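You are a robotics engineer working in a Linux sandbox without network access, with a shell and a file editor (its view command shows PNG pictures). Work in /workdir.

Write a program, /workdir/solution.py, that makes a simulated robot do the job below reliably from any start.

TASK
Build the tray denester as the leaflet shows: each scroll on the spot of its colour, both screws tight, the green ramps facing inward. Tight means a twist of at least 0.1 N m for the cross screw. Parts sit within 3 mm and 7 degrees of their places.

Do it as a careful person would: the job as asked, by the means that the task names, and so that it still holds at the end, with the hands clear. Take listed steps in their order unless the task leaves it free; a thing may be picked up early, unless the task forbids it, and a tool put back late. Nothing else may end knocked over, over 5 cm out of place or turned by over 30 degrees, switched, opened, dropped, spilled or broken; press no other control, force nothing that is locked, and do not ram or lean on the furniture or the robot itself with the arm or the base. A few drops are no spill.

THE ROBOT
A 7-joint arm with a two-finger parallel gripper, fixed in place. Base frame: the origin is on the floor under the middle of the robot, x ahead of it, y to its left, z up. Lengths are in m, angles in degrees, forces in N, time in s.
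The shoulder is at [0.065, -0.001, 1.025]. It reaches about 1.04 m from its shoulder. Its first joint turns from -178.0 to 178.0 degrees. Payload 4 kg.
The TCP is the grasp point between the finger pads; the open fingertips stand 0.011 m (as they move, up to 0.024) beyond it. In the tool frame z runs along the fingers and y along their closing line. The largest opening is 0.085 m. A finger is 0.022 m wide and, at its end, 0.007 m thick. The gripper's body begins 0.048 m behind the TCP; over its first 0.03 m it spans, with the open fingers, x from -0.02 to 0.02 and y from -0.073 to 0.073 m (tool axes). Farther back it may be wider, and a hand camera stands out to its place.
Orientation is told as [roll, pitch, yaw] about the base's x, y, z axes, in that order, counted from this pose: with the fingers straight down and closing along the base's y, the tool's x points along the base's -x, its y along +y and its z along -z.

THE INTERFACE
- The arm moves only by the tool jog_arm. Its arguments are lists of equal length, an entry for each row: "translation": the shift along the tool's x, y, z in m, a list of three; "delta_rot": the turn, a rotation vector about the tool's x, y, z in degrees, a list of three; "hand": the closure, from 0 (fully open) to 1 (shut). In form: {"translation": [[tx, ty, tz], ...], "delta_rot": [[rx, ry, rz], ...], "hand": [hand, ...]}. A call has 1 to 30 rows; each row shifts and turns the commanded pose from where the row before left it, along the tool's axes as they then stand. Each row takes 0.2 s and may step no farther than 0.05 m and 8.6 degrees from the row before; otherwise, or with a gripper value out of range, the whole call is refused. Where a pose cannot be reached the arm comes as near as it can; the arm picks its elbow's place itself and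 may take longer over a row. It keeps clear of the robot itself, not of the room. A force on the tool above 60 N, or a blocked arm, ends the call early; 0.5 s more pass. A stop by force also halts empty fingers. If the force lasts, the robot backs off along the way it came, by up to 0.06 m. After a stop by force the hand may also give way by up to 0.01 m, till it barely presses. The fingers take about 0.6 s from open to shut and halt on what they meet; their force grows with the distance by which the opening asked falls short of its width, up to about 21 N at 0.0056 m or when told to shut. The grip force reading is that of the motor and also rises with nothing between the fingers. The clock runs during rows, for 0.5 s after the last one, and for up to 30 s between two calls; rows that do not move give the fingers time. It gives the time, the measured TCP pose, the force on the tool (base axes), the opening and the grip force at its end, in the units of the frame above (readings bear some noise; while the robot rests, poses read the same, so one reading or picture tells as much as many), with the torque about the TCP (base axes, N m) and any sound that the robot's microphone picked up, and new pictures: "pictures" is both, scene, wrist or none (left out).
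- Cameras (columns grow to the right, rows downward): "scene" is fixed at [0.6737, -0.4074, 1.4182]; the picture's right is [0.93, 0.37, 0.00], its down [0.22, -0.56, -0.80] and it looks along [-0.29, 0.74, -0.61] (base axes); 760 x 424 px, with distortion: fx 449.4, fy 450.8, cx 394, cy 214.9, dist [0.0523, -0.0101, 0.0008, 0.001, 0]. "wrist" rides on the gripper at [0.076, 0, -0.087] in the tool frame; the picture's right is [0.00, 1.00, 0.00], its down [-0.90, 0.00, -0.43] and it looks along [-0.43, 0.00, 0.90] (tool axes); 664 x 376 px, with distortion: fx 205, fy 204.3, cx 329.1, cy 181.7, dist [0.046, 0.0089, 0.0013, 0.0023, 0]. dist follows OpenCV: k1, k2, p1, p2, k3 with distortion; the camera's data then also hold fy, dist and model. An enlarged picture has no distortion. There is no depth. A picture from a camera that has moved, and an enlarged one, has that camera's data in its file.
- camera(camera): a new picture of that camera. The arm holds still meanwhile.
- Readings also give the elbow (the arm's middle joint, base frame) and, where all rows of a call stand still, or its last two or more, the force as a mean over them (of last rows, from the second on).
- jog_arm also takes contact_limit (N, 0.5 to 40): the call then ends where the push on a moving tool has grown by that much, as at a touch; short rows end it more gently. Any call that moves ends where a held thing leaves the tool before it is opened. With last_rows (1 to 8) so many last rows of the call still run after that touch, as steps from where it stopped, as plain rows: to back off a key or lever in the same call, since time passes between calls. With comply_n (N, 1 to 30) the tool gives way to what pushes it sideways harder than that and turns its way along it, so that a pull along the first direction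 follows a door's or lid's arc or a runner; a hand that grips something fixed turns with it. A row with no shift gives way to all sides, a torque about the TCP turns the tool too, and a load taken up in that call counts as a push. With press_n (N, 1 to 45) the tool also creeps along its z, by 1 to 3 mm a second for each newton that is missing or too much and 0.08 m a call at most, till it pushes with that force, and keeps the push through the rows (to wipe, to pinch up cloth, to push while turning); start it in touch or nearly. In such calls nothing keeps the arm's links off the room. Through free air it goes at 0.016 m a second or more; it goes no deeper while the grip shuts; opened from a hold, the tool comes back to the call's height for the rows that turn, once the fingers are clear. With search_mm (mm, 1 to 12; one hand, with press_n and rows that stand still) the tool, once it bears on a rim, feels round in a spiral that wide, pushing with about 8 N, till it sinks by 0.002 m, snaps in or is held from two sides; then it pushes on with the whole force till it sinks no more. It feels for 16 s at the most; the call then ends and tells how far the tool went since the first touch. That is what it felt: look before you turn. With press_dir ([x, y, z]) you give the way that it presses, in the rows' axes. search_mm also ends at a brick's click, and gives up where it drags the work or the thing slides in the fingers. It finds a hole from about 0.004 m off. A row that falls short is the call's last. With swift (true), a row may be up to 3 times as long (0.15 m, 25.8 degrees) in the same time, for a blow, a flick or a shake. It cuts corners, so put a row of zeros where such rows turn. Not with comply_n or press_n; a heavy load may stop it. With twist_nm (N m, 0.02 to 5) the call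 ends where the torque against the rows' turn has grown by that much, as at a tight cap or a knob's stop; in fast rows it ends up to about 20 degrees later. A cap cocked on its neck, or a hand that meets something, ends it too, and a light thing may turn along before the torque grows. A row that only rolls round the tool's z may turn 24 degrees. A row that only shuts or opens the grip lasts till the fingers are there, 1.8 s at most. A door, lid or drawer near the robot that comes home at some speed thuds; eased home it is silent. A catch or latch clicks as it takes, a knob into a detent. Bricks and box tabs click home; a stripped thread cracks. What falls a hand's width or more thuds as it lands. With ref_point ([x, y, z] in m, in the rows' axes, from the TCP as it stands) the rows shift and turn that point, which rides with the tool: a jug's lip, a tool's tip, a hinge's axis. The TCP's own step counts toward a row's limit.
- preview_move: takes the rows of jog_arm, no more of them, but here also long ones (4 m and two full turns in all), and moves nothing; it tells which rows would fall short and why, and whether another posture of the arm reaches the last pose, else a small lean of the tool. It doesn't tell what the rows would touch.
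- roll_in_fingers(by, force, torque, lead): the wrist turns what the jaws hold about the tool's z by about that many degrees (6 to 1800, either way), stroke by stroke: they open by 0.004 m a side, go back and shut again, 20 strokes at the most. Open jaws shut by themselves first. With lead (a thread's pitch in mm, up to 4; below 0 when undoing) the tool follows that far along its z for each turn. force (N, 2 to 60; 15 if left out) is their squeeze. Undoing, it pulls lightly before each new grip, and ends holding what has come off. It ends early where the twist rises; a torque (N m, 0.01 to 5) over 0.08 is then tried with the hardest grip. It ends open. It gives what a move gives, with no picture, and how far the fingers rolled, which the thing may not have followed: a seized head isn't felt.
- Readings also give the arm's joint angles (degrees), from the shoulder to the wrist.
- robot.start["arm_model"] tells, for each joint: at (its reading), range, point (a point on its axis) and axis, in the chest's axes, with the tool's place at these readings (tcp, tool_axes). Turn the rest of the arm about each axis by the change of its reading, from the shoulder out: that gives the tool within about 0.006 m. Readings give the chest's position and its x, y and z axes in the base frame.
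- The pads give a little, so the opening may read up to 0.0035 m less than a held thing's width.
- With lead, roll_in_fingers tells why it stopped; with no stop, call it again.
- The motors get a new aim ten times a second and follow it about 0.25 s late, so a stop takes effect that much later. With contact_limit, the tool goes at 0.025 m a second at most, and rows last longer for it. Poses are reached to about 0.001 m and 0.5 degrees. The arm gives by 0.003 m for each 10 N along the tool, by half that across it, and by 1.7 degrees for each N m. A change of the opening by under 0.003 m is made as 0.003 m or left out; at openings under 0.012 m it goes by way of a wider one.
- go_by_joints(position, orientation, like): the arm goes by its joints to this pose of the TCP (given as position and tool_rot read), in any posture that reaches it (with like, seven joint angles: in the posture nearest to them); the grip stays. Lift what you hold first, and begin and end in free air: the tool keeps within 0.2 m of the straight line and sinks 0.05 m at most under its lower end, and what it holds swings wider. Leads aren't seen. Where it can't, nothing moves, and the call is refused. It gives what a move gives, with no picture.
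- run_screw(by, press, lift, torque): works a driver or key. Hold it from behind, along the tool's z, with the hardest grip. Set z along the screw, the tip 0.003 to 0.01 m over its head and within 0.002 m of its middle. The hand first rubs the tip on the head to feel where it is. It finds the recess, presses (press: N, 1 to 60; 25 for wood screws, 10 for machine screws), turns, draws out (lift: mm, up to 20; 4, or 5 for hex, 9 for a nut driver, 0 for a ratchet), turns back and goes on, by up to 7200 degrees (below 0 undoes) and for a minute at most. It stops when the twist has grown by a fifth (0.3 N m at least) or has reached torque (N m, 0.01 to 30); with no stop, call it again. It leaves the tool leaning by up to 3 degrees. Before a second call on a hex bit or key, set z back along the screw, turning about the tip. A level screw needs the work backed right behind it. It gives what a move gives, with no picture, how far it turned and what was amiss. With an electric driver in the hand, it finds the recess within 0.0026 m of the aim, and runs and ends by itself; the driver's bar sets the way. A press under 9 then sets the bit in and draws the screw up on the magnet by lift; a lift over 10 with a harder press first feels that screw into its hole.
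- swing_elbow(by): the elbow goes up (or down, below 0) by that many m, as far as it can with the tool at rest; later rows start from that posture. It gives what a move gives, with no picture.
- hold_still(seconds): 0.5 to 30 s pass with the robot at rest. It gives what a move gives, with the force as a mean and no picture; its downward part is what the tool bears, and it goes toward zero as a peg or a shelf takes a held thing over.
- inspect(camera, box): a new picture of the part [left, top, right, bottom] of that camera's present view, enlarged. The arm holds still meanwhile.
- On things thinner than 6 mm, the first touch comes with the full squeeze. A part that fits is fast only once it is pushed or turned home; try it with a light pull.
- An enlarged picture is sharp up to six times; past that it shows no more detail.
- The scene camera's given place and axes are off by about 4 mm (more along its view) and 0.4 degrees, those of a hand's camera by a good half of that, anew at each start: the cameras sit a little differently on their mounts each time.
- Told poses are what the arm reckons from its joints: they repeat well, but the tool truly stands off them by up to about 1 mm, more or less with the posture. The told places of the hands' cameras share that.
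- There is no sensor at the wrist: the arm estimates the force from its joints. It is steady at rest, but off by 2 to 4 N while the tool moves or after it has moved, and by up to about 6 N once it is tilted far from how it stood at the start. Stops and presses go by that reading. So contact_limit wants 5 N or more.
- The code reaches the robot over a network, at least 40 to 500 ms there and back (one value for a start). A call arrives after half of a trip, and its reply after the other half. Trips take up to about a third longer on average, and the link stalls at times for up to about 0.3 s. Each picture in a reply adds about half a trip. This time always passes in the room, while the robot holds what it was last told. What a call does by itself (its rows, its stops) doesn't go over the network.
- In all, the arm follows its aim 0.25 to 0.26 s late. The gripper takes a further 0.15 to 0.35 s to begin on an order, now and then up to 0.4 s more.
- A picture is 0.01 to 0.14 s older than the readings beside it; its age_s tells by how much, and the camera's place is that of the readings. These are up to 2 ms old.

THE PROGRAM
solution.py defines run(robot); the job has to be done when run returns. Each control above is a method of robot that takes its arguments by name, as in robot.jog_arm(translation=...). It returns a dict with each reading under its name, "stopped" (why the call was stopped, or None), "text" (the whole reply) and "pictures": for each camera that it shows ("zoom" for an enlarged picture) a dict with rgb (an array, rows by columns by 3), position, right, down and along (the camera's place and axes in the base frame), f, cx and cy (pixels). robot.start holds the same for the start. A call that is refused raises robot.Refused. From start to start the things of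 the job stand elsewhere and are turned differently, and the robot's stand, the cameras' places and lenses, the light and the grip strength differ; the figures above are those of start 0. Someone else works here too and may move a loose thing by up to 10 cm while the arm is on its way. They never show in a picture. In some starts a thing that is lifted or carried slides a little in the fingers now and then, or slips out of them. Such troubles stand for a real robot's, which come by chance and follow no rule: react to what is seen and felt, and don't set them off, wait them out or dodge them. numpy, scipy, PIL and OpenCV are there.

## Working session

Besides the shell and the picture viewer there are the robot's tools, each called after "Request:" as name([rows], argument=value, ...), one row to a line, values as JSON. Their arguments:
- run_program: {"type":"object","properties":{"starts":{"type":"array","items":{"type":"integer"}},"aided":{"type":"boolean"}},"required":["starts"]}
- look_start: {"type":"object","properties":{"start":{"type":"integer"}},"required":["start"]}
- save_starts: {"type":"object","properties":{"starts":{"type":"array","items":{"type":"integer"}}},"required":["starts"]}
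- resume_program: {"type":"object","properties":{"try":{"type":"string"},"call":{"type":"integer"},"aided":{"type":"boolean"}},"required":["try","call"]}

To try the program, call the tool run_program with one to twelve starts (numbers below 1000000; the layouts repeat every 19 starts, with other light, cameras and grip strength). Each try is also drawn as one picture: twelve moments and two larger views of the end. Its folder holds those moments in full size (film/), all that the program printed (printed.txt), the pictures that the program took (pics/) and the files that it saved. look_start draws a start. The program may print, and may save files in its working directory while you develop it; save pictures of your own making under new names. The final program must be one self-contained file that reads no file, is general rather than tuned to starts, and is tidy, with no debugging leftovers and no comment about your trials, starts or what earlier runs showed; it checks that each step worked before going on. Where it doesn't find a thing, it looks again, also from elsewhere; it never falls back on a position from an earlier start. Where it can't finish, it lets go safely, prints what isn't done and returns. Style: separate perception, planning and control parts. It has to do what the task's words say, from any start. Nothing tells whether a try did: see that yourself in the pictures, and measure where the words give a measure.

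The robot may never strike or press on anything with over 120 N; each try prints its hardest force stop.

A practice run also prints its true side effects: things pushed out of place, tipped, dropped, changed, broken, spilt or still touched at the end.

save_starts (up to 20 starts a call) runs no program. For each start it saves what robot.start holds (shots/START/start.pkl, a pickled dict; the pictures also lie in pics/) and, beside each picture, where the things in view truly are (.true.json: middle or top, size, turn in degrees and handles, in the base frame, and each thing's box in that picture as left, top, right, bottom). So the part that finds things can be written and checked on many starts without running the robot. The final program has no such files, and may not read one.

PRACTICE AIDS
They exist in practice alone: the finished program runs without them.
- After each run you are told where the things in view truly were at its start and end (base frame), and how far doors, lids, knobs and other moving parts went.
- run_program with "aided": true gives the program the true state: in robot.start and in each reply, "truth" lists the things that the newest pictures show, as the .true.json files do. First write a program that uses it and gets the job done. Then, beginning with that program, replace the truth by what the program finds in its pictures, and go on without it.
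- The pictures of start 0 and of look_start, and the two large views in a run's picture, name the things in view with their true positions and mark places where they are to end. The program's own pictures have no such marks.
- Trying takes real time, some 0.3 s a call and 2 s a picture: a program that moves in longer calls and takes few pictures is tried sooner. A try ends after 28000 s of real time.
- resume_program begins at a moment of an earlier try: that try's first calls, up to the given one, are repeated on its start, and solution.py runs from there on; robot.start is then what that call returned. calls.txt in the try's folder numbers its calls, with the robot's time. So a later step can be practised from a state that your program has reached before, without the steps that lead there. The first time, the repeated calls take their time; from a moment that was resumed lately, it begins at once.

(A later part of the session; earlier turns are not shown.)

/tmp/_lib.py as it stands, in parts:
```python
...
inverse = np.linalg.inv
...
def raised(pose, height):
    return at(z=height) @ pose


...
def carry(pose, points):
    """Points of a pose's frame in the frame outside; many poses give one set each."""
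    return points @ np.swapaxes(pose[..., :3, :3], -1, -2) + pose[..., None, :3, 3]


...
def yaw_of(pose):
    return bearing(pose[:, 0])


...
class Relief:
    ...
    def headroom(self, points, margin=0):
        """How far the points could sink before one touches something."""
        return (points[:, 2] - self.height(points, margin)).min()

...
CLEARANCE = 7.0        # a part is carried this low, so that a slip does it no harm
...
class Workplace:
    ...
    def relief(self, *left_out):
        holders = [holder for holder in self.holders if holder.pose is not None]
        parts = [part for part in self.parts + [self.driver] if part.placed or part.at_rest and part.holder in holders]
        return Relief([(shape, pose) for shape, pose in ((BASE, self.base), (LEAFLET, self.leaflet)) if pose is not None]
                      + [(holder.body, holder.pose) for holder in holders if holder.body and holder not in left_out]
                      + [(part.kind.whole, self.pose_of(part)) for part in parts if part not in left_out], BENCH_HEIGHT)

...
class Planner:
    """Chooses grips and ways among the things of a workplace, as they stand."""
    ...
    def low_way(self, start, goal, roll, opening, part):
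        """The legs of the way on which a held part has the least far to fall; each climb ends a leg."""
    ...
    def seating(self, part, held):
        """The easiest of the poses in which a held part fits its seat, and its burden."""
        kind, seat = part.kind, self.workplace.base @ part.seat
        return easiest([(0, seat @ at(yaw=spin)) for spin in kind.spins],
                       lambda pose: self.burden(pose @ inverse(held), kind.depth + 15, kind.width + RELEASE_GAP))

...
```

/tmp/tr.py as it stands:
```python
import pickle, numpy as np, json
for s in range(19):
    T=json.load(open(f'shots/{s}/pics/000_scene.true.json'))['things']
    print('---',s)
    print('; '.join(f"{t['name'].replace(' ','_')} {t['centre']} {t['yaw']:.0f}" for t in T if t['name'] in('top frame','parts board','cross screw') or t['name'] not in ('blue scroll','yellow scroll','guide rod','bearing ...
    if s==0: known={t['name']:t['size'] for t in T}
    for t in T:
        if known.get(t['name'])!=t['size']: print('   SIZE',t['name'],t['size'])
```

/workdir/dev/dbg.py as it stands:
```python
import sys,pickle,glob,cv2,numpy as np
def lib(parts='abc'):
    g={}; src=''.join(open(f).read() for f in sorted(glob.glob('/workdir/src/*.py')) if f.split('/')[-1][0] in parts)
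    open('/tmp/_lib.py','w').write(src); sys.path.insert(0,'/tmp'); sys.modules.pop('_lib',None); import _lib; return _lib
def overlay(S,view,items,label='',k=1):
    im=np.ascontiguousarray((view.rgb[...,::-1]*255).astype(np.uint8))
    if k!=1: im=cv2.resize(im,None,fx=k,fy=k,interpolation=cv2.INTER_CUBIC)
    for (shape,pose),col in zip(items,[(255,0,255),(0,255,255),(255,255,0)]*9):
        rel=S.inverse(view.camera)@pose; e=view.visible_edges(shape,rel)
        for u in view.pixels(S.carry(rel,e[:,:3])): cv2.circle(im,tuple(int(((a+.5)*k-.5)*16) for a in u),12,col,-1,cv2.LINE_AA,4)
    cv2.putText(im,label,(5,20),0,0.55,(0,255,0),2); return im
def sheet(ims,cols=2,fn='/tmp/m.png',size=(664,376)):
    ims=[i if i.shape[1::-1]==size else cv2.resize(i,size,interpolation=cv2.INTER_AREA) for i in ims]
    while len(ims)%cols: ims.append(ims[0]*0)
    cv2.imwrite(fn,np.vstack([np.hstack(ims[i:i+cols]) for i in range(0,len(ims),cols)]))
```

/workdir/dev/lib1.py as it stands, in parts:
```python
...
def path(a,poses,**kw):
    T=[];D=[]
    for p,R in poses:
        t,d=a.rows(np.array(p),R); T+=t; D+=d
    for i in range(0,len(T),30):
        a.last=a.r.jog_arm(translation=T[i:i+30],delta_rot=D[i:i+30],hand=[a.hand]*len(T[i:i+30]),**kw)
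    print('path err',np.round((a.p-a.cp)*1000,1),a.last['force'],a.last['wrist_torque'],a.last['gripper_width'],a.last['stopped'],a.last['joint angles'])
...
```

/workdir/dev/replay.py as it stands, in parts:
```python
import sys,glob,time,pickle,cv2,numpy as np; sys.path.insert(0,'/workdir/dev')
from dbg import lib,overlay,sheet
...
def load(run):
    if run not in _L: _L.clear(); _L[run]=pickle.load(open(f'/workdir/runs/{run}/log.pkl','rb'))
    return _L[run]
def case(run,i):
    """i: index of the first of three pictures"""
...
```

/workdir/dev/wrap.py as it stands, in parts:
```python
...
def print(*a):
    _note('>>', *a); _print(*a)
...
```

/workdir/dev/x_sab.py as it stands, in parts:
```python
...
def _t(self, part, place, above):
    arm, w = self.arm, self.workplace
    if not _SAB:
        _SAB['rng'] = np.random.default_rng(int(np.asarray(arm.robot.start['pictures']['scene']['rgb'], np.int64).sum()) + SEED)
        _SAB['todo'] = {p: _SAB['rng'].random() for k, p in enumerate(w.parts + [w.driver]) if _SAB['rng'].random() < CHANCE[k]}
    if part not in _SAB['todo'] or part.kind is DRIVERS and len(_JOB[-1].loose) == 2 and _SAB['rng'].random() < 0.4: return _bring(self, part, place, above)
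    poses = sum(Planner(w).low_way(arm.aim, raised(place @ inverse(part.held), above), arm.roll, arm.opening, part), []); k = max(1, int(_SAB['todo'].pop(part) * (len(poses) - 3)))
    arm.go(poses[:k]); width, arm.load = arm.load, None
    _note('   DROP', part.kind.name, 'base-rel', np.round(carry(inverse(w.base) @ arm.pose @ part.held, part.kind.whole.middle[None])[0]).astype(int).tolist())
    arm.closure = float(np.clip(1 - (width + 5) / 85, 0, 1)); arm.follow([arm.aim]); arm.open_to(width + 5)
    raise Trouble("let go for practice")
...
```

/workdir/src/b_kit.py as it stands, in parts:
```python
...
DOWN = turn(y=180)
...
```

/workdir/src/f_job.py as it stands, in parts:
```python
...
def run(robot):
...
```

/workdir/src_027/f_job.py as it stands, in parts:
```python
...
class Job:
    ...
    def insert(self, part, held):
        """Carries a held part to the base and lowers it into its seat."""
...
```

```bash
cd /workdir; cat > dev/t81.py <<'EOF'
import sys; sys.path.insert(0,'/workdir/dev')
from replay import *
def replan(run,rec,pic,roll):
    views,w,part,r,T=case(run,rec)
    n,pose,sup,guess,cam,tool,op=load(run)[pic]['fits'][0]
    part.held=inverse(tool)@guess; part.last_near=None
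    pl=Planner(w); seat,_=pl.seating(part,part.held)
    goal=raised(seat@inverse(part.held),part.kind.depth+CLEARANCE)
    legs=pl.low_way(tool,goal,roll,22,part)
    for leg in legs:
        print('leg')
        for p in leg[:14] if run.endswith('88') else leg[-14:]:
            b=carry(p@part.held,part.kind.whole.surface)
            print('  ',p[:3,3].round(1),round(yaw_of(p@DOWN)),'base-rel',(inverse(w.base)@p@part.held)[:3,3].round(1),'room %.1f %.1f'%(pl.relief.headroom(b),pl.relief.headroom(b,8)))
    print([p.placed for p in w.parts])
replan('036_start81',62,56,-28)
replan('036_start88',53,50,-45)
EOF
python dev/t81.py
```

```text
leg
   [532.4 108.8 797.6] 132 base-rel [ 159.7 -101.3    8.6] room 8.6 8.6
   [521.9 117.8 797.6] 132 base-rel [ 145.9 -102.5    8.6] room 8.6 8.6
   [510.7 126.  797.6] 132 base-rel [ 132.3 -104.6    8.6] room 8.6 8.6
   [505.1 130.  801.1] 132 base-rel [ 125.4 -105.8   12.1] room 12.1 12.1
   [499.6 134.2 801.1] 132 base-rel [ 118.6 -106.7   12.1] room 42.1 12.1
   [489.2 143.2 801.1] 133 base-rel [ 104.8 -107.7   12.2] room 42.2 12.2
   [479.3 152.9 801.1] 133 base-rel [  91.  -107.9   12.2] room 42.2 12.2
   [474.5 157.9 801.1] 133 base-rel [  84.  -107.7   12.2] room 42.2 12.2
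   [469.9 163.1 807.3] 133 base-rel [  77.1 -107.3   18.4] room 48.4 18.4
   [465.7 168.6 825.1] 133 base-rel [  70.3 -106.4   36.2] room 66.2 36.2
   [462.  174.4 830.7] 133 base-rel [  63.5 -105.    41.7] room 41.7 41.7
   [459.4 180.8 835.1] 133 base-rel [  57.2 -102.4   46.1] room 46.2 18.3
   [457.5 187.4 839.3] 134 base-rel [ 51.1 -99.   50.4] room 50.4 16.4
   [456.6 194.2 847.8] 134 base-rel [ 45.7 -94.8  58.9] room 58.9 24.9
leg
   [456.2 201.1 848.7] 134 base-rel [ 40.5 -90.2  59.7] room 25.7 24.7
   [455.1 214.9 848.8] 134 base-rel [ 29.9 -81.3  59.8] room 24.8 12.2
   [452.  228.4 848.8] 134 base-rel [ 18.2 -74.   59.8] room 12.2 12.2
   [450.  235.  845.2] 134 base-rel [ 12.1 -70.7  56.2] room 8.6 8.6
   [448.1 241.7 845.2] 135 base-rel [  6.  -67.4  56.2] room 19.7 8.6
   [446.2 248.3 845.2] 135 base-rel [  0.  -64.   56.2] room 18.8 8.6
   [446.2 248.3 844. ] 135 base-rel [  0. -64.  55.] room 17.6 7.4
[True, True, True, True, True, False, False, False, False, False, False, False, False, False, False]
leg
   [526.7 150.2 798. ] 138 base-rel [ 276.5 -126.2    8.5] room 11.5 11.5
   [529.7 156.4 798. ] 145 base-rel [ 274.2 -119.6    8.5] room 11.5 11.5
   [532.7 162.6 798. ] 152 base-rel [ 272.  -113.1    8.5] room 11.5 11.5
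   [534.8 169.1 798. ] 158 base-rel [ 268.8 -107.     8.5] room 11.5 11.5
   [535.6 176.  808.9] 164 base-rel [ 264.6 -101.5   19.4] room 22.4 22.4
   [535.3 182.8 808.9] 170 base-rel [259.5 -96.9  19.4] room 8.6 8.6
   [535.  189.7 808.9] 176 base-rel [254.4 -92.2  19.4] room 8.6 8.6
   [532.5 196.1 808.9] -178 base-rel [248.1 -89.5  19.4] room 9.8 8.6
   [529.9 202.5 808.9] -171 base-rel [241.8 -86.7  19.4] room 29.4 8.6
   [526.1 208.2 808.7] -166 base-rel [235.  -85.4  19.2] room 8.4 8.4
   [522.2 213.9 808.5] -161 base-rel [228.3 -84.1  19. ] room 18.8 8.2
   [518.2 219.5 808.5] -155 base-rel [221.4 -83.   19. ] room 8.2 8.2
   [514.2 225.1 808.5] -149 base-rel [214.6 -81.8  19. ] room 29.0 8.2
   [510.7 231.  808.3] -143 base-rel [208.  -80.   18.8] room 28.8 28.8
leg
   [579.1 341.9 783.7] -52 base-rel [177.1  46.8  -5.8] room 18.2 18.2
   [584.  346.8 783.7] -50 base-rel [177.1  53.7  -5.8] room 18.2 10.0
   [593.8 356.6 783.5] -45 base-rel [177.   67.5  -6. ] room 9.3 8.6
   [603.4 366.4 783.5] -45 base-rel [176.9  81.3  -6. ] room 9.2 8.7
   [612.6 376.8 783.5] -45 base-rel [176.   95.1  -6. ] room 23.9 14.0
   [616.4 382.5 783.5] -45 base-rel [174.7 101.9  -6. ] room 23.9 18.0
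   [619.7 388.6 777.1] -45 base-rel [172.7 108.5 -12.4] room 17.5 17.5
   [620.2 395.4 771.1] -45 base-rel [168.2 113.6 -18.4] room 11.5 11.5
   [619.  402.  771.1] -45 base-rel [162.6 117.5 -18.4] room 11.5 11.5
   [612.7 414.3 771.1] -45 base-rel [149.5 121.6 -18.4] room 11.5 11.5
   [605.1 425.9 771.1] -45 base-rel [135.9 124.4 -18.4] room 11.5 11.5
   [601.1 431.5 777.9] -45 base-rel [129.1 125.6 -11.6] room 18.3 18.3
leg
   [596.9 437.  777.9] -45 base-rel [122.3 126.5 -11.6] room 18.3 18.3
   [587.8 447.4 777.9] -45 base-rel [108.5 127.3 -11.6] room 18.3 18.3
   [578.2 457.3 777.9] -45 base-rel [ 94.7 127.5 -11.6] room 18.3 18.3
   [573.3 462.2 777.9] -45 base-rel [ 87.7 127.6 -11.6] room 18.3 18.3
   [568.5 467.1 782.3] -45 base-rel [ 80.8 127.6  -7.2] room 22.7 22.7
   [563.6 472.  787.4] -45 base-rel [ 73.9 127.5  -2.1] room 27.8 27.8
leg
   [558.7 476.9 790.2] -45 base-rel [ 67.  127.5   0.8] room 30.7 30.7
   [548.8 486.6 790.2] -45 base-rel [ 53.2 127.3   0.8] room 30.7 30.7
   [538.6 495.8 791.2] -45 base-rel [ 39.4 126.6   1.7] room 31.6 31.6
   [533.  499.9 791.3] -45 base-rel [ 32.6 125.5   1.8] room 31.7 31.7
   [527.1 503.6 797.2] -45 base-rel [ 25.9 124.    7.7] room 37.6 37.6
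   [520.5 505.5 801. ] -45 base-rel [ 19.8 120.6  11.5] room 41.4 41.4
   [513.8 506.2 806. ] -45 base-rel [ 14.6 116.3  16.5] room 46.4 46.4
   [506.9 505.2 819.7] -45 base-rel [ 10.4 110.8  30.2] room 60.1 30.2
   [500.5 502.8 826.7] -45 base-rel [  7.6 104.5  37.2] room 67.1 37.2
   [494.2 499.9 836. ] -45 base-rel [ 5.2 98.1 46.5] room 46.5 12.5
   [488.2 496.5 844.8] -45 base-rel [ 3.4 91.4 55.3] room 22.6 21.3
leg
   [476.9 488.6 845.6] -45 base-rel [ 1.1 77.8 56.1] room 8.5 8.5
   [466.4 479.6 845.6] -45 base-rel [-0.  64.  56.1] room 17.5 8.5
   [466.4 479.6 844.5] -45 base-rel [-0. 64. 55.] room 16.4 7.4
[True, True, True, True, False, False, False, False, False, False, False, False, False, False, False]
```

```bash
cd /workdir; grep "^141 " runs/036_start88/log.txt; grep -n "^14[01]" runs/036_start88/calls.txt | cut -c1-300; python dev/tr.py all 036_start88 036_start81 | fold -w 220 | head -30; grep -B3 "has slipped" runs/036_start88/log.txt | grep -v Tz | cut -c1-190
```

```text
141 t339  bring<lower_into [535.1, 165.9, 802.4] [-0.1, 0.1, 154.7] w22.4 F [0.7, -0.4, -0.6] j [12, 93, -11, 45, -34] STOP stopped in row 5: the force on the tool passed its limit at 60 N (the readings are from after the stop); the c  
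140:140 336.0 s inspect
141:141 338.8 s jog_arm
##### 036_start88
== PART 4 bearing bar call 129
    !!it met something on its way. | !!it has slipped from the fing | p53r135 0.94 [547,184,764] z1.0 off1 | p56r42 0.96 [548,184,764] z1.0 off1 | PLAN home w22/35 lean9 [267,-87,-11,1,1,8] | !!it has slipped from the fi
ng | p62r135 0.95 [548,185,764] z1.0 off1 | p65r42 0.96 [548,185,764] z1.0 off1 | PLAN home w22/35 lean9 [266,-86,-10,1,0,10] | !!it has slipped from the fing | p71r135 0.92 [531,155,771] z1.0 off1 | p74r42 0.93 [531,155
,771] z1.0 off1 | in
##### 036_start81
== PART 5 bearing bar call 152
    !!it met something on its way. | set | p62r135 0.96 [566,25,772] z1.0 off1 | p65r42 0.97 [565,25,772] z1.0 off1 | in
== PART 7 cross screw call 235
    !!it has slipped from the fing | set | p85r90 0.90 [558,67,771] z-1.0 off1 | p88r25 0.86 [559,67,770] z-1.0 off1 | PLAN none [208,-113,10,-173,-47,-3] | drag | p93r90 0.74 [554,80,766] z-0.95 off6 | p96r25 0.57 [553,
86,764] z0.24 off0 | p99r25 0.50 [530,160,751] z-0.92 off79 | p102r90 0.53 [693,13,764] z0.35 off145 | p105r25 0.45 [699,7,767] z-0.85 off166 | p108r25 0.50 [635,48,771] z1.0 off91 | p111r90 0.62 [589,271,800] z0.8 off86
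 | p114r25 0.40 [587,275,798] z-0.94 off82 | p117r25 0.51 [529,160,752] z-0.93 off79 | p120r90 0.49 [570,45,764] z-0.12 off44 | p123r25 0.33 [544,29,855] z-0.88 off107 | p126r25 0.04 [615,4,839] z0.62 off127 | p129r90 0.
60 [451,247,820] z-0.85 off126 | p132r25 0.45 [449,250,818] z-0.87 off126 | p135r25 0.46 [447,244,819] z-0.88 off131 | p138r90 0.30 [523,-62,746] z-0.85 off152 | p141r90 0.31 [506,109,805] z-0.83 off67 | PLAN home w10/23
 lean45 [182,-97,-8,94,-28,119] | in | in
141 t339  bring<lower_into [535.1, 165.9, 802.4] [-0.1, 0.1, 154.7] w22.4 F [0.7, -0.4, -0.6] j [12, 93, -11, 45, -34] STOP stopped in row 5: the force on the tool passed its limit at 60 N (
>> The bearing bar: it met something on its way.
>> The bearing bar: it has slipped from the fingers.
--
168 t472  go<move [548.4, 183.1, 794.0] [0.3, 9.1, 143.6] w22.1 F [0.9, -0.8, -2.4] j [16, 95, -4, 38, -56]   
   held bring bearing bar pic 59 sup 0.91 d [-0.6, 0.2, 0.2, -0.0, 0.0, 0.1] at [546.9, 184.4, 767.1]
170 t475  bring<set_down [545.6, 175.0, 818.0] [0.2, 9.2, 142.3] w0.0 F [1.2, 0.5, -2.3] j [16, 95, -4, 40, -57] STOP stopped in row 3: the held thing left the tool; the commanded pose is no
>> The bearing bar: it has slipped from the fingers.
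--
196 t608  go<move [549.8, 184.0, 792.8] [0.0, 9.0, 145.2] w22.1 F [-0.2, -0.7, -3.0] j [14, 95, -3, 37, -55]   
   held bring bearing bar pic 68 sup 0.90 d [-0.2, -0.2, 0.2, -0.0, 0.0, 0.1] at [547.6, 185.9, 766.8]
198 t613  bring<set_down [528.9, 148.0, 811.4] [-0.2, 9.0, 138.7] w0.0 F [0.7, -0.7, -1.2] j [17, 101, -4, 36, -58] STOP stopped in row 7: the held thing left the tool; the commanded pose is
>> The bearing bar: it has slipped from the fingers.
```

```bash
cd /workdir && cp -r src src_036 && wc -l src/*.py && cat dev/build.sh && cat src/a_geometry.py src/b_kit.py
```

```text
   324 src/a_geometry.py
   290 src/b_kit.py
   544 src/c_perception.py
   493 src/d_planning.py
   137 src/e_control.py
   547 src/f_job.py
  2335 total
#!/bin/bash
# build.sh [final | extra.py]
cd /workdir
if [ "$1" = final ]; then cat src/*.py > solution.py; else cat src/*.py dev/wrap.py $1 > solution.py; fi
python -m pyflakes solution.py 2>/dev/null; python -c "import ast;ast.parse(open('solution.py').read())"; wc -l solution.py
"""Builds the tray denester from the parts on the two boards, in the leaflet's order.

Lengths are in mm and angles in degrees; a pose is a 4 x 4 matrix. The file has five parts:
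geometry, the kit's shapes, perception, planning and control, and the job that ties them up.
"""
from contextlib import suppress
from copy import copy
from dataclasses import dataclass, field
from functools import cache, cached_property
from itertools import combinations, product

import cv2
import numpy as np
from scipy.ndimage import gaussian_filter1d, grey_closing, map_coordinates, maximum_filter1d
from scipy.optimize import least_squares
from scipy.sparse import coo_matrix
from scipy.sparse.csgraph import dijkstra
from scipy.spatial import ConvexHull, cKDTree
from scipy.spatial.transform import Rotation


class Trouble(Exception):
    """A step didn't work out; it may be tried again."""


class Lost(Exception):
    """The job can't be finished."""


# ======================================================================================
# Geometry
# ======================================================================================

UP = np.array([0.0, 0.0, 1.0])
inverse = np.linalg.inv
length = np.linalg.norm


def rigid(axes, origin):
    pose = np.eye(4)
    pose[:3, :3], pose[:3, 3] = axes, origin
    return pose


def twist(values):
    """The poses for [x, y, z, rotation vector]; takes one such row or many."""
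    values = np.asarray(values, float)
    poses = np.tile(np.eye(4), values.shape[:-1] + (1, 1))
    poses[..., :3, :3] = Rotation.from_rotvec(values[..., 3:], degrees=True).as_matrix()
    poses[..., :3, 3] = values[..., :3]
    return poses


def untwist(pose):
    return np.r_[pose[:3, 3], Rotation.from_matrix(pose[:3, :3]).as_rotvec(degrees=True)]


def at(x=0.0, y=0.0, z=0.0, yaw=0.0):
    return twist([x, y, z, 0, 0, yaw])


def turn(x=0.0, y=0.0, z=0.0):
    return twist([0, 0, 0, x, y, z])


def raised(pose, height):
    return at(z=height) @ pose


def turned_about(point, rotation, pose):
    return at(*point) @ turn(*rotation) @ at(*-np.asarray(point)) @ pose


def carry(pose, points):
    """Points of a pose's frame in the frame outside; many poses give one set each."""
    return points @ np.swapaxes(pose[..., :3, :3], -1, -2) + pose[..., None, :3, 3]


def unit(vectors):
    return vectors / (length(vectors, axis=-1, keepdims=True) + 1e-12)


def yaw_of(pose):
    return bearing(pose[:, 0])


def bearing(vector):
    return np.degrees(np.arctan2(vector[1], vector[0]))


def angle_between(a, b):
    return np.degrees(np.arctan2(length(np.cross(a, b)), np.dot(a, b)))


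def wrapped(angle):
    return (angle + 180) % 360 - 180


def span(limit, step):
    """Evenly spaced values from -limit to limit, the smallest first."""
    count = int(round(limit / step))
    return sorted(np.arange(-count, count + 1) * step, key=abs)


def thinned(features, gap):
    """The indices of those rows that have no earlier one of them within `gap`."""
    tree, free, kept = cKDTree(features), np.ones(len(features), bool), []
    for k, feature in enumerate(features):
        if free[k]:
            kept.append(k)
            free[tree.query_ball_point(feature, gap)] = False
    return kept


def some(rows, count):
    return rows[np.linspace(0, len(rows) - 1, count).astype(int)]


def segment(a, b, spacing):
    """Points along a straight edge, each as [x, y, z, tangent]."""
    a, b = np.asarray(a, float), np.asarray(b, float)
    count = max(1, int(length(b - a) / spacing))
    share = (np.arange(count)[:, None] + 0.5) / count
    return np.c_[a + share * (b - a), np.tile(unit(b - a), (count, 1))]


def circle(x, y, z, radius, spacing=2.0):
    angle = np.linspace(0, 2 * np.pi, max(16, int(6.3 * radius / spacing)), endpoint=False)
    c, s = np.cos(angle), np.sin(angle)
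    return np.c_[x + radius * c, y + radius * s, z + 0 * c, -s, c, 0 * c]


def rectangle(x, y, z, half_x, half_y, spacing=4.0):
    corners = [(x + i * half_x, y + j * half_y, z) for i, j in ((-1, -1), (1, -1), (1, 1), (-1, 1))]
    return np.vstack([segment(corners[k - 1], corners[k], spacing) for k in range(4)])


def cheapest_path(points, prices, first, last, reach):
    """The least cost between two of some points, and that path, by steps within `reach` in x and y.

    `prices` are for each mm at each point.
    """
    a, b = cKDTree(points[:, :2]).query_pairs(reach, output_type="ndarray").T
    costs = length(points[a] - points[b], axis=1) * (prices[a] + prices[b])
    graph = coo_matrix((costs, (a, b)), shape=(len(points), len(points))).tocsr()
    (totals, onward), path = dijkstra(graph, directed=False, indices=last, return_predecessors=True), [first]
    while path[-1] != last:
        path.append(onward[path[-1]])
    return totals[first], points[path]


class Block:
    """A convex solid with flat faces."""

    def __init__(self, corners, spacing=3.0):
        corners = np.array(list(corners), float)
        self.planes = np.unique(ConvexHull(corners).equations.round(5), axis=0)
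        on = abs(corners @ self.planes[:, :3].T + self.planes[:, 3]) < 0.01
        self.lines = np.vstack([segment(corners[i], corners[j], spacing)
                                for i, j in combinations(range(len(corners)), 2)
                                if (on[i] & on[j]).sum() > 1])
        self.hull = np.vstack([corners, self.lines[:, :3]])

    def edges(self, eye):
        return self.lines

    def contains(self, points):
        return (points @ self.planes[:, :3].T + self.planes[:, 3]).max(-1) < -0.15


class Lathe:
    """A round solid about z, from (radius, z) pairs going up; `rims` are those that show.

    `lines` run along it: -1 and 1 are its two sides, and those between are the streaks on shiny metal.
    """

    def __init__(self, profile, rims, spacing=2.0, lines=(-1, 1)):
        self.profile, self.spacing, self.lines = np.array(profile, float), spacing, lines
        self.rims = [circle(0, 0, profile[k][1], profile[k][0], spacing) for k in rims]
        self.hull = np.vstack([circle(0, 0, z, radius, 4)[:, :3] for radius, z in profile])

    def edges(self, eye):
        found = list(self.rims)
        for (r0, z0), (r1, z1) in zip(self.profile, self.profile[1:]):
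            if z1 == z0:
                continue
            cosine = (r0 + (r1 - r0) / (z1 - z0) * (eye[2] - z0)) / (np.hypot(*eye[:2]) + 1e-9)
            for side in self.lines if abs(cosine) < 1 else ():
                angle = np.arctan2(eye[1], eye[0]) + side * np.arccos(cosine)
                c, s = np.cos(angle), np.sin(angle)
                found.append(segment((r0 * c, r0 * s, z0), (r1 * c, r1 * s, z1), self.spacing))
        return np.vstack(found or [np.zeros((0, 6))])

    def contains(self, points):
        radius, z = self.profile.T
        limit = np.interp(points[..., 2], z, radius, left=0, right=0)
        return np.hypot(points[..., 0], points[..., 1]) < limit - 0.15


class Coil:
    """A round ridge that winds about z in whole turns from the x side; `way` is 1 or -1.

    Its edges show only outside the radius `core`.
    """

    def __init__(self, radius, thickness, z0, pitch, turns, way, core=0.0):
        self.radius, self.thickness, self.core = radius, thickness, core
        self.z0, self.pitch, self.turns, self.way = z0, pitch, turns, way
        share = np.linspace(0, turns, 50 * turns)
        c, s = np.cos(2 * np.pi * share), way * np.sin(2 * np.pi * share)
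        self.spine = np.c_[radius * c, radius * s, z0 + pitch * share]
        self.course = unit(np.gradient(self.spine, axis=0))
        self.hull = self.spine + thickness * np.c_[c, s, 0 * c]

    def edges(self, eye):
        aside = self.thickness * unit(np.cross(self.course, eye - self.spine))
        flanks = [self.spine + side * aside for side in (-1, 1)]
        edges = np.vstack([np.c_[flank, unit(np.gradient(flank, axis=0))] for flank in flanks])
        return edges[np.hypot(edges[:, 0], edges[:, 1]) > self.core]

    def contains(self, points):
        share = self.way * np.arctan2(points[..., 1], points[..., 0]) / (2 * np.pi) % 1
        level = (points[..., 2] - self.z0) / self.pitch - share
        off = (level - np.clip(level.round(), 0, self.turns - 1)) * self.pitch
        return np.hypot(np.hypot(points[..., 0], points[..., 1]) - self.radius, off) < self.thickness - 0.15


class Shape:
    """Solids, further edges that lie on them, and upright holes, each as (x, y, z of its rim, radius).

    `bulk` holds further solids, whose edges aren't looked for, and `hollow` is the free room under them.
    """

    def __init__(self, solids=(), marks=(), holes=(), bulk=(), hollow=None):
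        self.solids, self.matter = list(solids), list(solids) + list(bulk)
        self.holes, self.hollow = holes, hollow
        self.marks = list(marks) + [circle(*hole, 1.2) for hole in holes]

    def edges(self, eye):
        return np.vstack([solid.edges(eye) for solid in self.solids] + self.marks)

    def contains(self, points):
        inside = np.zeros(points.shape[:-1], bool)
        for solid in self.solids:
            inside |= solid.contains(points)
        for x, y, _, radius in self.holes:
            inside &= np.hypot(points[..., 0] - x, points[..., 1] - y) > radius + 1.5
        return inside

    @cached_property
    def outline(self):
        """Points on all the edges that may show."""
        eyes = ((900, 0, 0), (0, 900, 0))
        return np.unique(np.vstack([self.edges(np.array(eye, float))[:, :3] for eye in eyes]), axis=0)

    @cached_property
    def surface(self):
        """Points all round the shape, to keep the hand clear of."""
        return np.vstack([solid.hull for solid in self.matter] + ([self.outline[::2]] if self.solids else []))

    @cached_property
    def middle(self):
        return (self.outline.min(0) + self.outline.max(0)) / 2

    def resting(self, attitude):
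        """The pose in which the shape, turned to an attitude, rests on the plane z = 0 over the origin."""
        pose = attitude @ at(*-self.middle)
        return raised(pose, -carry(pose, self.surface)[:, 2].min())


def box(half_x, half_y, z0, z1, spacing=3.0, x=0.0, y=0.0):
    return Block(product((x - half_x, x + half_x), (y - half_y, y + half_y), (z0, z1)), spacing)


def peg(x, y, radius, z0, z1):
    return Block(np.vstack([circle(x, y, z, radius)[::2, :3] for z in (z0, z1)]), 6)


class Relief:
    """The heights, mm by mm, of shapes that stand at their poses on a level ground."""

    HALF = 1200

    def __init__(self, bodies, ground):
        self.bodies = bodies
        self.points = np.vstack([carry(pose, shape.surface) for shape, pose in bodies] or [np.zeros((0, 3))])
        heights = np.full((2 * self.HALF, 2 * self.HALF), ground, np.float32)
        for hull in (carry(pose, solid.hull) for shape, pose in bodies for solid in shape.matter):
            cells, faces = self.cells(hull), np.unique(ConvexHull(hull).equations.round(4), axis=0)
            outline = cv2.convexHull(cells - cells.min(0))
            cover = cv2.fillConvexPoly(np.zeros(np.ptp(cells, axis=0)[::-1] + 1, np.uint8), outline, 1)
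            x, y = (np.argwhere(cover)[:, ::-1] + cells.min(0)).T
            a, b, c, d = some(faces[faces[:, 2] > 0.2], 8).T[..., None]
            tops = (-(a * (x - self.HALF) + b * (y - self.HALF) + d) / c).min(0)
            heights[y, x] = np.maximum(heights[y, x], np.minimum(tops, hull[:, 2].max()))
        self.maps = {0: heights}

    def cells(self, points):
        return np.clip(points[..., :2] + self.HALF + 0.5, 0, 2 * self.HALF - 1).astype(np.int32)

    def height(self, points, margin=0):
        """The greatest height within `margin` of each point."""
        if margin not in self.maps:
            disc = cv2.getStructuringElement(cv2.MORPH_ELLIPSE, (2 * margin + 1, 2 * margin + 1))
            self.maps[margin] = cv2.dilate(self.maps[0], disc)
        cells = self.cells(points)
        return self.maps[margin][cells[..., 1], cells[..., 0]]

    def headroom(self, points, margin=0):
        """How far the points could sink before one touches something."""
        return (points[:, 2] - self.height(points, margin)).min()

    def admits(self, points, slack):
        """Whether all the points are in free air or in a hollow, to within `slack`."""
        free = points[:, 2] > self.height(points) - slack
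        for shape, pose in self.bodies:
            if shape.hollow:
                free |= shape.hollow.contains(carry(inverse(pose), points))
        return free.all()

    def contains(self, points):
        return points[..., 2] < self.height(points) - 2


# ======================================================================================
# The kit and the hand: shapes, places and grips
# ======================================================================================

CORNERS = list(product((-1, 1), (-1, 1)))
DOWN = turn(y=180)
BENCH_HEIGHT = 740.0
FINGERTIP = 24.0

# The base's frame lies in the middle of its plate's top, x along the bench, y away from the robot.
PLATE_HEIGHT = 30.0
POST = np.array([0.0, -64.0, 35.0])
BAR_TOP = 45.0
SLOT_WALL = 67.5
BASE = Shape(marks=[circle(40 * i, 67.3 * j, 0.1, 19.4, 3) for i, j in CORNERS]
             + [circle(80.2 * i, 54.1 * j, 24.6, 10.8) for i, j in CORNERS]
             + [rectangle(40 * i, 64 * j, 11.5, 4.75, 4.75, 3) for i, j in CORNERS]
             + [circle(0, 64 * j, POST[2], 7.5) for j in (-1, 1)]
             + [rectangle(80 * i, 0, 15, 5.5, 14.3, 3) for i in (-1, 1)]
             + [rectangle(0, 0, 0, 67.3, 47, 6)],
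             bulk=[solid for i in (-1, 1) for solid in (
                 box(107.5, 22.5, -30, 0, 5, y=69.5 * i), box(20, 47, -30, 0, 5, x=87.5 * i),
                 box(12, 21.5, 0, 15, 4, x=80 * i), peg(0, 64 * i, 7.5, 0, POST[2]))]
             + [solid for i, j in CORNERS for solid in (
                 peg(80 * i, 54 * j, 11, 0, 24.6), box(4.8, 4.8, 0, 11.5, 5, 40 * i, 64 * j),
                 box(11, 11, -30, -24, 6, 118 * i, 72 * j))],
             hollow=box(110, 95, -33, -5))
BASE_PATTERN = [("blue" if i == j else "yellow", PLATE_HEIGHT, [(40 * i, 67 * j, 16, 16, 1)]) for i, j in CORNERS]

# Every other frame lies in the middle of the thing's underside; the driver's lies at its tip
# and the leaflet's in the middle of its foot.
LEAFLET_SLOPE = np.array([0.0, 145.0, 260.0])  # from the middle of its foot to the middle of its top
LEAFLET = Shape(bulk=[box(222, 9, 0, 32.5 * step, 15, y=18 * step - 17) for step in range(1, 9)])
LEAFLET_FACE = np.array([(x, -12, 0) + share * LEAFLET_SLOPE for x in span(220, 20) for share in np.linspace(0, 1, 12)])
BOARD = Shape([box(130, 70, 0, 20, 6)])
FITTED_BOARD = Shape(BOARD.solids, bulk=[box(3.5, 20, 20, 27, 5, x, -34) for x in (-89, -49, 49, 89)]
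                     + [peg(x, 35, 5, 20, 34) for x in (-100, -45)] + [box(10, 19, 20, 34, 5, x, 35) for x in (25, 95)])
BOARD_PATTERN = [("tan", 20, [(0, 0, 130, 70, 1), (-145, 0, 10, 70, -0.25), (145, 0, 10, 70, -0.25),
                              (0, -85, 130, 10, -0.25), (0, 85, 130, 10, -0.25)])]
BAR = Shape([box(53.2, 11.1, 0, 9.9)], holes=[(-40, 0, 9, 4.5), (0, 0, 9, 3.25), (40, 0, 9, 4.5)],
            hollow=box(56, 24, -35, 2))
SCREW = Shape([Lathe([(5.35, 16), (5.35, 18.5), (4.3, 19.8)], [1, 2], 0.8)])
WHOLE_SCREW = Shape([Lathe(SCREW.solids[0].profile, [0, 1, 2], 0.8), Lathe([(2.5, 0), (3, 0.5), (3, 16)], [1], 0.8)])
GUIDE = Shape([Block([(x, y, z) for y in (-19.9, 19.9)
                      for x, z in ((11.9, 14.3), (11.9, 65.8), (3, 65.8), (-11.9, 33.3), (-11.9, 14.3))], 2)])
WHOLE_GUIDE = Shape(GUIDE.solids + [box(5, 13.8, 0, 14.3, 2)])
ROD = Shape([Lathe([(6, 0), (6, 124)], [0, 1], 2.5),
             Lathe([(4, 124), (4, 138.1), (1.55, 140.6)], [1, 2], 1.0)])
WHOLE_ROD = Shape([Lathe([(6, 0), (6, 124)], [0], 5), Lathe([(4, 124), (4, 138.1), (1.55, 140.6)], [1, 2], 0.8)],
                  [circle(0, 0, 124, 6, 0.8)])
FRAME = Shape(marks=[rectangle(0, 0, 9.5, 94, 66), rectangle(0, 0, 9.5, 71.2, 41.5)],
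              holes=[(80 * i, 54 * j, 8, 4.3) for i, j in CORNERS],
              bulk=[solid for i in (-1, 1) for solid in (
                  box(94, 12.2, 0, 9.5, 5, y=53.8 * i), box(11.4, 41.5, 0, 9.5, 5, x=82.6 * i))])
FRAME_REST = Shape(bulk=[box(6, 72, 0, 12, 5, x=45 * i) for i in (-1, 1)] + [box(39, 8, 0, 8, 5)])
FRAME_PATTERN = [("red", 21, [(0, -54, 94, 11, 0.25), (0, 54, 94, 11, 0.25), (-82, 0, 11, 42, 0.25),
                              (82, 0, 11, 42, 0.25), (0, 0, 60, 30, -1)])]
DRIVER = Shape([Lathe([(0.5, 0), (3, 4.5), (3, 102.4)], [1], 1.5),
                Lathe([(5, 102.4), (10.5, 103), (12.9, 107), (13, 112), (11.9, 120), (12.3, 127), (15.2, 143),
                       (15.7, 152), (15.9, 194), (15, 199), (10, 202.7)], [-1], 2.5)],
               [circle(0, 0, 15.3, 3, 1), circle(0, 0, 126.8, 12.3), circle(0, 0, 187.7, 15.9)])
BIT = Shape([Lathe([(3, 4.5), (3, 40)], [], 0.8)],
            [circle(0, 0, 16.5, 3, 0.4)] + [segment((0, 3 * j, 4.4), (0, j, 3), 0.4) for j in (-1, 1)])
DRIVER_PATTERN = [("blue", 18, [(43, 0, 10, 9, 1)]), ("dark", 18, [(0, 0, 26, 11, 1), (0, 30, 26, 6, -0.3), (0, -30, 26, 6, -0.3)]),
                  ("blue", 18, [(-38, 0, 6, 10, 1)])]
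DRIVER_GRIP = 156.0
DRIVER_WIDTH = 31.7
DRIVER_LYING = at(DRIVER_GRIP, 0, 6.6) @ turn(y=-86.5)


def scroll_shape(way):
    return Shape([Lathe([(15.5, 0), (15.5, 32.5), (14.1, 34)], [0, 1]),
                  Lathe([(4, 34), (4, 46), (2.5, 47.6)], [1, 2], 1.0),
                  Coil(17.2, 1.25, 3.4, 8.85, 3, way, 17.6)])


def scroll_likeness(way):
    """A scroll as it shows from all sides."""
    return Shape([Lathe([(15.5, 0), (15.5, 32.5), (14.1, 34)], [0, 1], 1.2),
                  Lathe([(4, 34), (4, 46), (2.5, 47.6)], [1], 1.0, (-1, 0, 1)),
                  Coil(16.1, 2.2, 3.4, 8.85, 3, way)], [rectangle(0, 0, 0, 5, 5, 0.8)])


def rod_likeness(lines):
    return Shape([Lathe([(6, 0), (6, 124)], [], 1 + 0.6 * len(lines), lines),
                  Lathe([(4, 124), (4, 138.1), (1.55, 140.6)], [1], 0.5 * len(lines), lines)],
                 [circle(0, 0, z, 6, 0.9) for z in (0, 124)])


def finger_extent(z, opening):
    """How far a finger reaches along the tool's x and y at a level of the tool's z."""
    knuckle, half = 61 + opening / 7, opening / 2
    return (np.interp(z, [-48, -15, -14], [20, 18, 11]),
            np.interp(z, [-48, -15, 14, 23], [knuckle, half + 27, half + 13, half + 7]))


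def finger_gap(points, opening):
    """How far points in the tool's frame are from the fingers and the gripper; inside is below 0."""
    x, y, z = abs(points[..., 0]), abs(points[..., 1]), points[..., 2]
    wide, outer = finger_extent(z, opening)
    return np.max([x - wide, y - outer, np.where(z > -48, opening / 2, -99) - y, z - 23, -78 - z], axis=0)


def hand_gap(points, opening):
    """The same for the whole hand, with its body and its camera."""
    x, y, z = np.moveaxis(points, -1, 0)
    body = np.maximum(np.hypot(x, y) - 46, z + 70)
    camera = np.max([abs(x - 15) - 80, abs(y) - 32, z + 72], axis=0)
    return np.min([finger_gap(points, opening), body, camera], axis=0)


@cache
def hand_points(opening):
    """Points all over the hand, in the tool's frame."""
    points = list(product(np.linspace(-65, 95, 21), np.linspace(-32, 32, 9), [-72]))
    points += [point for z in range(-70, -360, -12) for point in circle(0, 0, z, 48, 12)[:, :3]]
    for z in (23.5, 19, 14, 7, 0, -7, -15, -25, -36, -48, -60):
        wide, outer = finger_extent(z, opening)
        across = np.linspace(opening / 2, outer, 3 + int(24 - z) // 12)
        points += product(np.linspace(-wide, wide, 7), np.r_[across, -across], [z])
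    return np.array(points)


def grips(point, pad, spins, pitches=(0,), cost=0.0):
    """Poses of the hand, with their costs, that have `point` between the pads, `pad` beyond the TCP."""
    return [(at(*point, spin) @ DOWN @ turn(y=pitch) @ at(z=-pad - 0.1 * abs(pitch)), cost + 0.5 * abs(pitch))
            for spin, pitch in product(spins, pitches)]


def pinches(heights, best, width, spins=(0,), x=0.0):
    """Frames with y along a closing line through a part, each with the part's width there and a cost."""
    return [(at(x, 0, z, spin), width, 0.3 * abs(z - best)) for z, spin in product(heights, spins)]


@dataclass(eq=False)
class Astray:
    """How a sort of part is found and taken when it has left its holder."""
    likenesses: list        # its shape for the search: first the one that is found most easily, last the truest
    cell: float             # the step of the search
    extent: tuple           # its half sizes along those axes whose direction shows
    lies: list              # the attitudes in which it can rest
    pinches: list           # where it can be gripped, the best first
    tint: tuple = None      # what shows on it, a colour or "glint", and lines inside it along which that shows
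    faint: float = 0.0      # by how much its edges show less than those of other parts
    lays: list = ()         # the attitudes in which it may be laid down to be gripped anew, the best first
    shallower: float = 6.0  # how much higher than in its holder it may be gripped
    hole: float = 0.0       # the depth of its hole in the holder
    fall: float = 0.0       # how much of that it slides down by itself
    ways: tuple = (0, 180)  # the turns about its z with which it goes back into the holder
    round: bool = False

    @cached_property
    def attitudes(self):
        """Its lies in all directions and tilted, as finely as the search needs."""
        tilts = sorted((tilt for tilt in product(span(33, 3), repeat=2) if length(tilt) < 34), key=length)
        yaws = twist([(0, 0, 0, 0, 0, yaw) for yaw in range(0, 360, 2)])
        spins = (0, 90, 180, 270) if self.round and self.extent[0] else (0,)
        poses = np.concatenate([turn(*tilt) @ yaws @ lie @ at(yaw=spin)
                                for tilt, lie, spin in product(tilts, self.lies, spins)])
        return poses[thinned((poses[:, :3, :3] * self.extent).reshape(-1, 9), 2.2 * self.cell)]

    def righted(self, pose):
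        """The same pose, but with its x upward if it is round and doesn't stand upright."""
        return pose @ at(yaw=bearing(pose[2])) if self.round and pose[2, 2] < 0.7 else pose

    def tilt(self, pose):
        """By how much a pose is tilted from the nearest lie."""
        if self.round:
            return min(abs(angle_between(pose[2, :3], UP) - angle_between(lie[2, :3], UP)) for lie in self.lies)
        return min(angle_between(pose[2, :3], lie[2, :3]) for lie in self.lies)


@dataclass(eq=False)
class Kind:
    """What all parts of one sort share."""
    name: str
    shape: Shape     # as it shows in its holder and in its seat
    whole: Shape
    colour: str      # "" for bare metal or white
    width: float     # between the pads
    depth: float     # how far it goes into its seat
    spins: tuple     # turns about z with which it fits its seat
    play: tuple      # how far it may sit from its place in its holder
    clarity: float   # the share of its edges that has to show there
    grips: list
    astray: Astray


ROUND = tuple(range(0, 360, 45))
ANY_WAY = tuple(span(180, 15)[:-1])
LYING = turn(y=-90)
SCROLLS = {colour: Kind(
    f"{colour} scroll", scroll_shape(way), scroll_shape(way), colour, 35.3, 12, (0,), (3, 3, 0.5, 0.2, 0.2, 0.3), 0.7,
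    grips((0, 0, 20), 8, (35, 145), span(10, 10)) + grips((0, 0, 20), 8, (215, 325), span(10, 10), 10),
    Astray([scroll_likeness(way)], 2, (4, 0, 26), [at(), LYING, turn(y=-150)],
           pinches((23, 28, 16), 23, 35.3) + pinches((23,), 23, 35.3, (45, -45, 90, -90)),
           (colour, [circle(0, 0, z, 13) for z in (3, 17, 31)]), lays=[LYING], shallower=12, ways=ANY_WAY, round=True))
    for colour, way in (("blue", -1), ("yellow", 1))}
BARS = Kind(
    "bearing bar", BAR, BAR, "", 22, 13, (0, 180), (3, 3, 0.5, 0.2, 0.2, 3), 0.7,
    [grip for x in span(8, 8) for grip in grips((x, 0, 5), 14, (0, 180), span(10, 10), 0.5 * abs(x))],
    Astray([BAR], 2, (53, 11, 0), [at(), turn(x=90)], [(at(x, 0, 5), 22, 0.3 * abs(x)) for x in span(48, 16)]))
SCREWS = Kind(
    "cross screw", SCREW, WHOLE_SCREW, "", 10.4, 11, ROUND, (3, 3, 0.3, 0.01, 0.01, 0.01), 0.6,
    grips((0, 0, 18), 21, ROUND),
    Astray([WHOLE_SCREW], 1, (0, 0, 12), [turn(y=-79), DOWN],
           pinches((17.3,), 17.3, 10.4) + [(at(z=10) @ turn(x=90), 19.6, 15), (at(z=7), 6, 25)],
           ("glint", [circle(0, 0, z, radius) for z, radius in ((2, 2), (7, 2), (12, 2), (18, 4))]),
           faint=0.15, lays=[turn(y=-79)], shallower=1, hole=13, fall=8.5, ways=ANY_WAY, round=True))
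GUIDE_LIES = [turn(y=90), turn(x=90), turn(x=-90), turn(y=-115)]
GUIDES = Kind(
    "end guide", GUIDE, WHOLE_GUIDE, "green", 40, 13, (0,), (3, 3, 0.5, 0.5, 0.5, 3), 0.7,
    grips((5, 0, 45), 13, (0,), span(24, 6)) + grips((5, 0, 45), 13, (180,), span(24, 6), 3),
    Astray([WHOLE_GUIDE], 3, (0, 20, 30), [at()] + GUIDE_LIES,
           pinches((38,), 38, 40, x=3) + pinches((28, 20), 28, 23.8, (90,)) + pinches((26, 50), 38, 40, x=4)
           + [(at(0, y, 26, 90), 23.8, 12) for y in (-13, 13)],
           ("green", [rectangle(x, 0, z, half, 17) for x, z, half in ((0, 17, 9), (0, 32, 9), (7.5, 63, 2))]),
           lays=GUIDE_LIES, shallower=12, hole=12, fall=5.5))
RODS = Kind(
    "guide rod", ROD, WHOLE_ROD, "", 11.9, 25, ROUND, (3, 3, 0.5, 1, 1, 0.01), 0.65,
    grips((0, 0, 107), 12, (90, 270), span(24, 6)),
    Astray([rod_likeness((-1, -0.3, 0, 0.3, 1)), rod_likeness((-1, 1))], 2, (0, 0, 70), [at(), LYING],
           pinches((70, 84, 56, 98, 112, 42, 28), 70, 11.9), lays=[LYING], shallower=12, hole=17, fall=7.5, ways=ANY_WAY, round=True))
FRAMES = Kind(
    "top frame", FRAME, FRAME, "red", 23.5, 17, (0, 180), (3, 3, 0.7, 0.2, 0.2, 3), 0.5,
    [grip for side in (-1, 1) for grip in grips((0, 54 * side, 5), 9.5, (0, 180), span(24, 6))
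     + grips((82.6 * side, 0, 5), 9.5, (90, 270), span(30, 6), 6)],
    Astray([Shape(FRAME.matter)], 7, (94, 66, 0), [at(), turn(x=60), turn(y=60), turn(42, 42), turn(42, -42)],
           [(at(yaw=yaw) @ at(x, y, 5), 23.5, 0.2 * (abs(x) + y - 54))
            for yaw, y in ((0, 54), (180, 54), (90, 82.6), (270, 82.6)) for x in span(22, 22)],
           ("red", [rectangle(0, 0, 5, 82.6, 54)])))
DRIVERS = Kind(
    "driver", DRIVER, DRIVER, "", DRIVER_WIDTH, 0, (0,), (3, 3, 0.5, 0.01, 0.2, 3), 0.5, [],
    Astray([DRIVER], 3, (0, 0, 100), [turn(y=-86.5)], pinches((156, 170, 184), 156, DRIVER_WIDTH),
           ways=span(42, 6), round=True))


@dataclass(eq=False)
class Holder:
    """What lies loose on the bench and holds parts. It is found by `shape`, which lies on its spot as `lie`."""
    name: str
    shape: Shape
    pattern: list
    body: Shape
    lie: np.ndarray = field(default_factory=at)
    ways: tuple = (0,)
    pose: np.ndarray = None


@dataclass(eq=False)
class Part:
    """`rest` is its pose on its holder's spot and `seat` its pose on the base."""
    kind: Kind
    holder: Holder
    rest: np.ndarray
    seat: np.ndarray = None
    held: np.ndarray = None       # its pose in the tool's frame, while it is in the hand
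    firm: bool = True             # whether that pose is known well
    doubt: float = 0.0            # how much more room than usual it needs when it is carried
    shown: float = 0.0            # the best support that a picture has given to it
    last_near: np.ndarray = None  # the point near which it lies, once it has left its holder
    placed: bool = False
    misses: list = field(default_factory=list)  # points at which it seemed to lie but couldn't be had

    @property
    def at_rest(self):
        return self.held is None and self.last_near is None and not self.placed


def parts_list():
    """The parts in the leaflet's order."""
    left = Holder("board with the scrolls and rods", BOARD, BOARD_PATTERN, BOARD)
    right = Holder("board with the bars, screws and guides", BOARD, BOARD_PATTERN, FITTED_BOARD)
    frame = Holder("top frame", FRAME, FRAME_PATTERN, FRAME_REST, at(z=12))
    far_first = ((1, 1), (-1, 1), (1, -1), (-1, -1))
    row = (99, 33, -33, -99)
    return ([Part(SCROLLS["blue" if i == j else "yellow"], left, at(x, -35, 20), at(40 * i, 64 * j))
             for x, (i, j) in zip(row, far_first)]
            + [Part(BARS, right, at(-69 * j, -35, 27), at(0, 64 * j, POST[2])) for j in (1, -1)]
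            + [Part(SCREWS, right, at(x, 35, 21), at(0, 64 * j, 34)) for x, j in ((-100, 1), (-45, -1))]
            + [Part(GUIDES, right, at(x, 35, 22), at(yaw=yaw) @ at(80, 0, 2)) for x, yaw in ((25, 180), (95, 0))]
            + [Part(RODS, left, at(x, 35, 3), at(80 * i, 54 * j)) for x, (i, j) in zip(row, far_first)]
            + [Part(FRAMES, frame, frame.lie, at(z=124))])


def driver_part():
    holder = Holder("driver", DRIVER, DRIVER_PATTERN, None, DRIVER_LYING, (0, 180))
    return Part(DRIVERS, holder, DRIVER_LYING, doubt=8.0)
```

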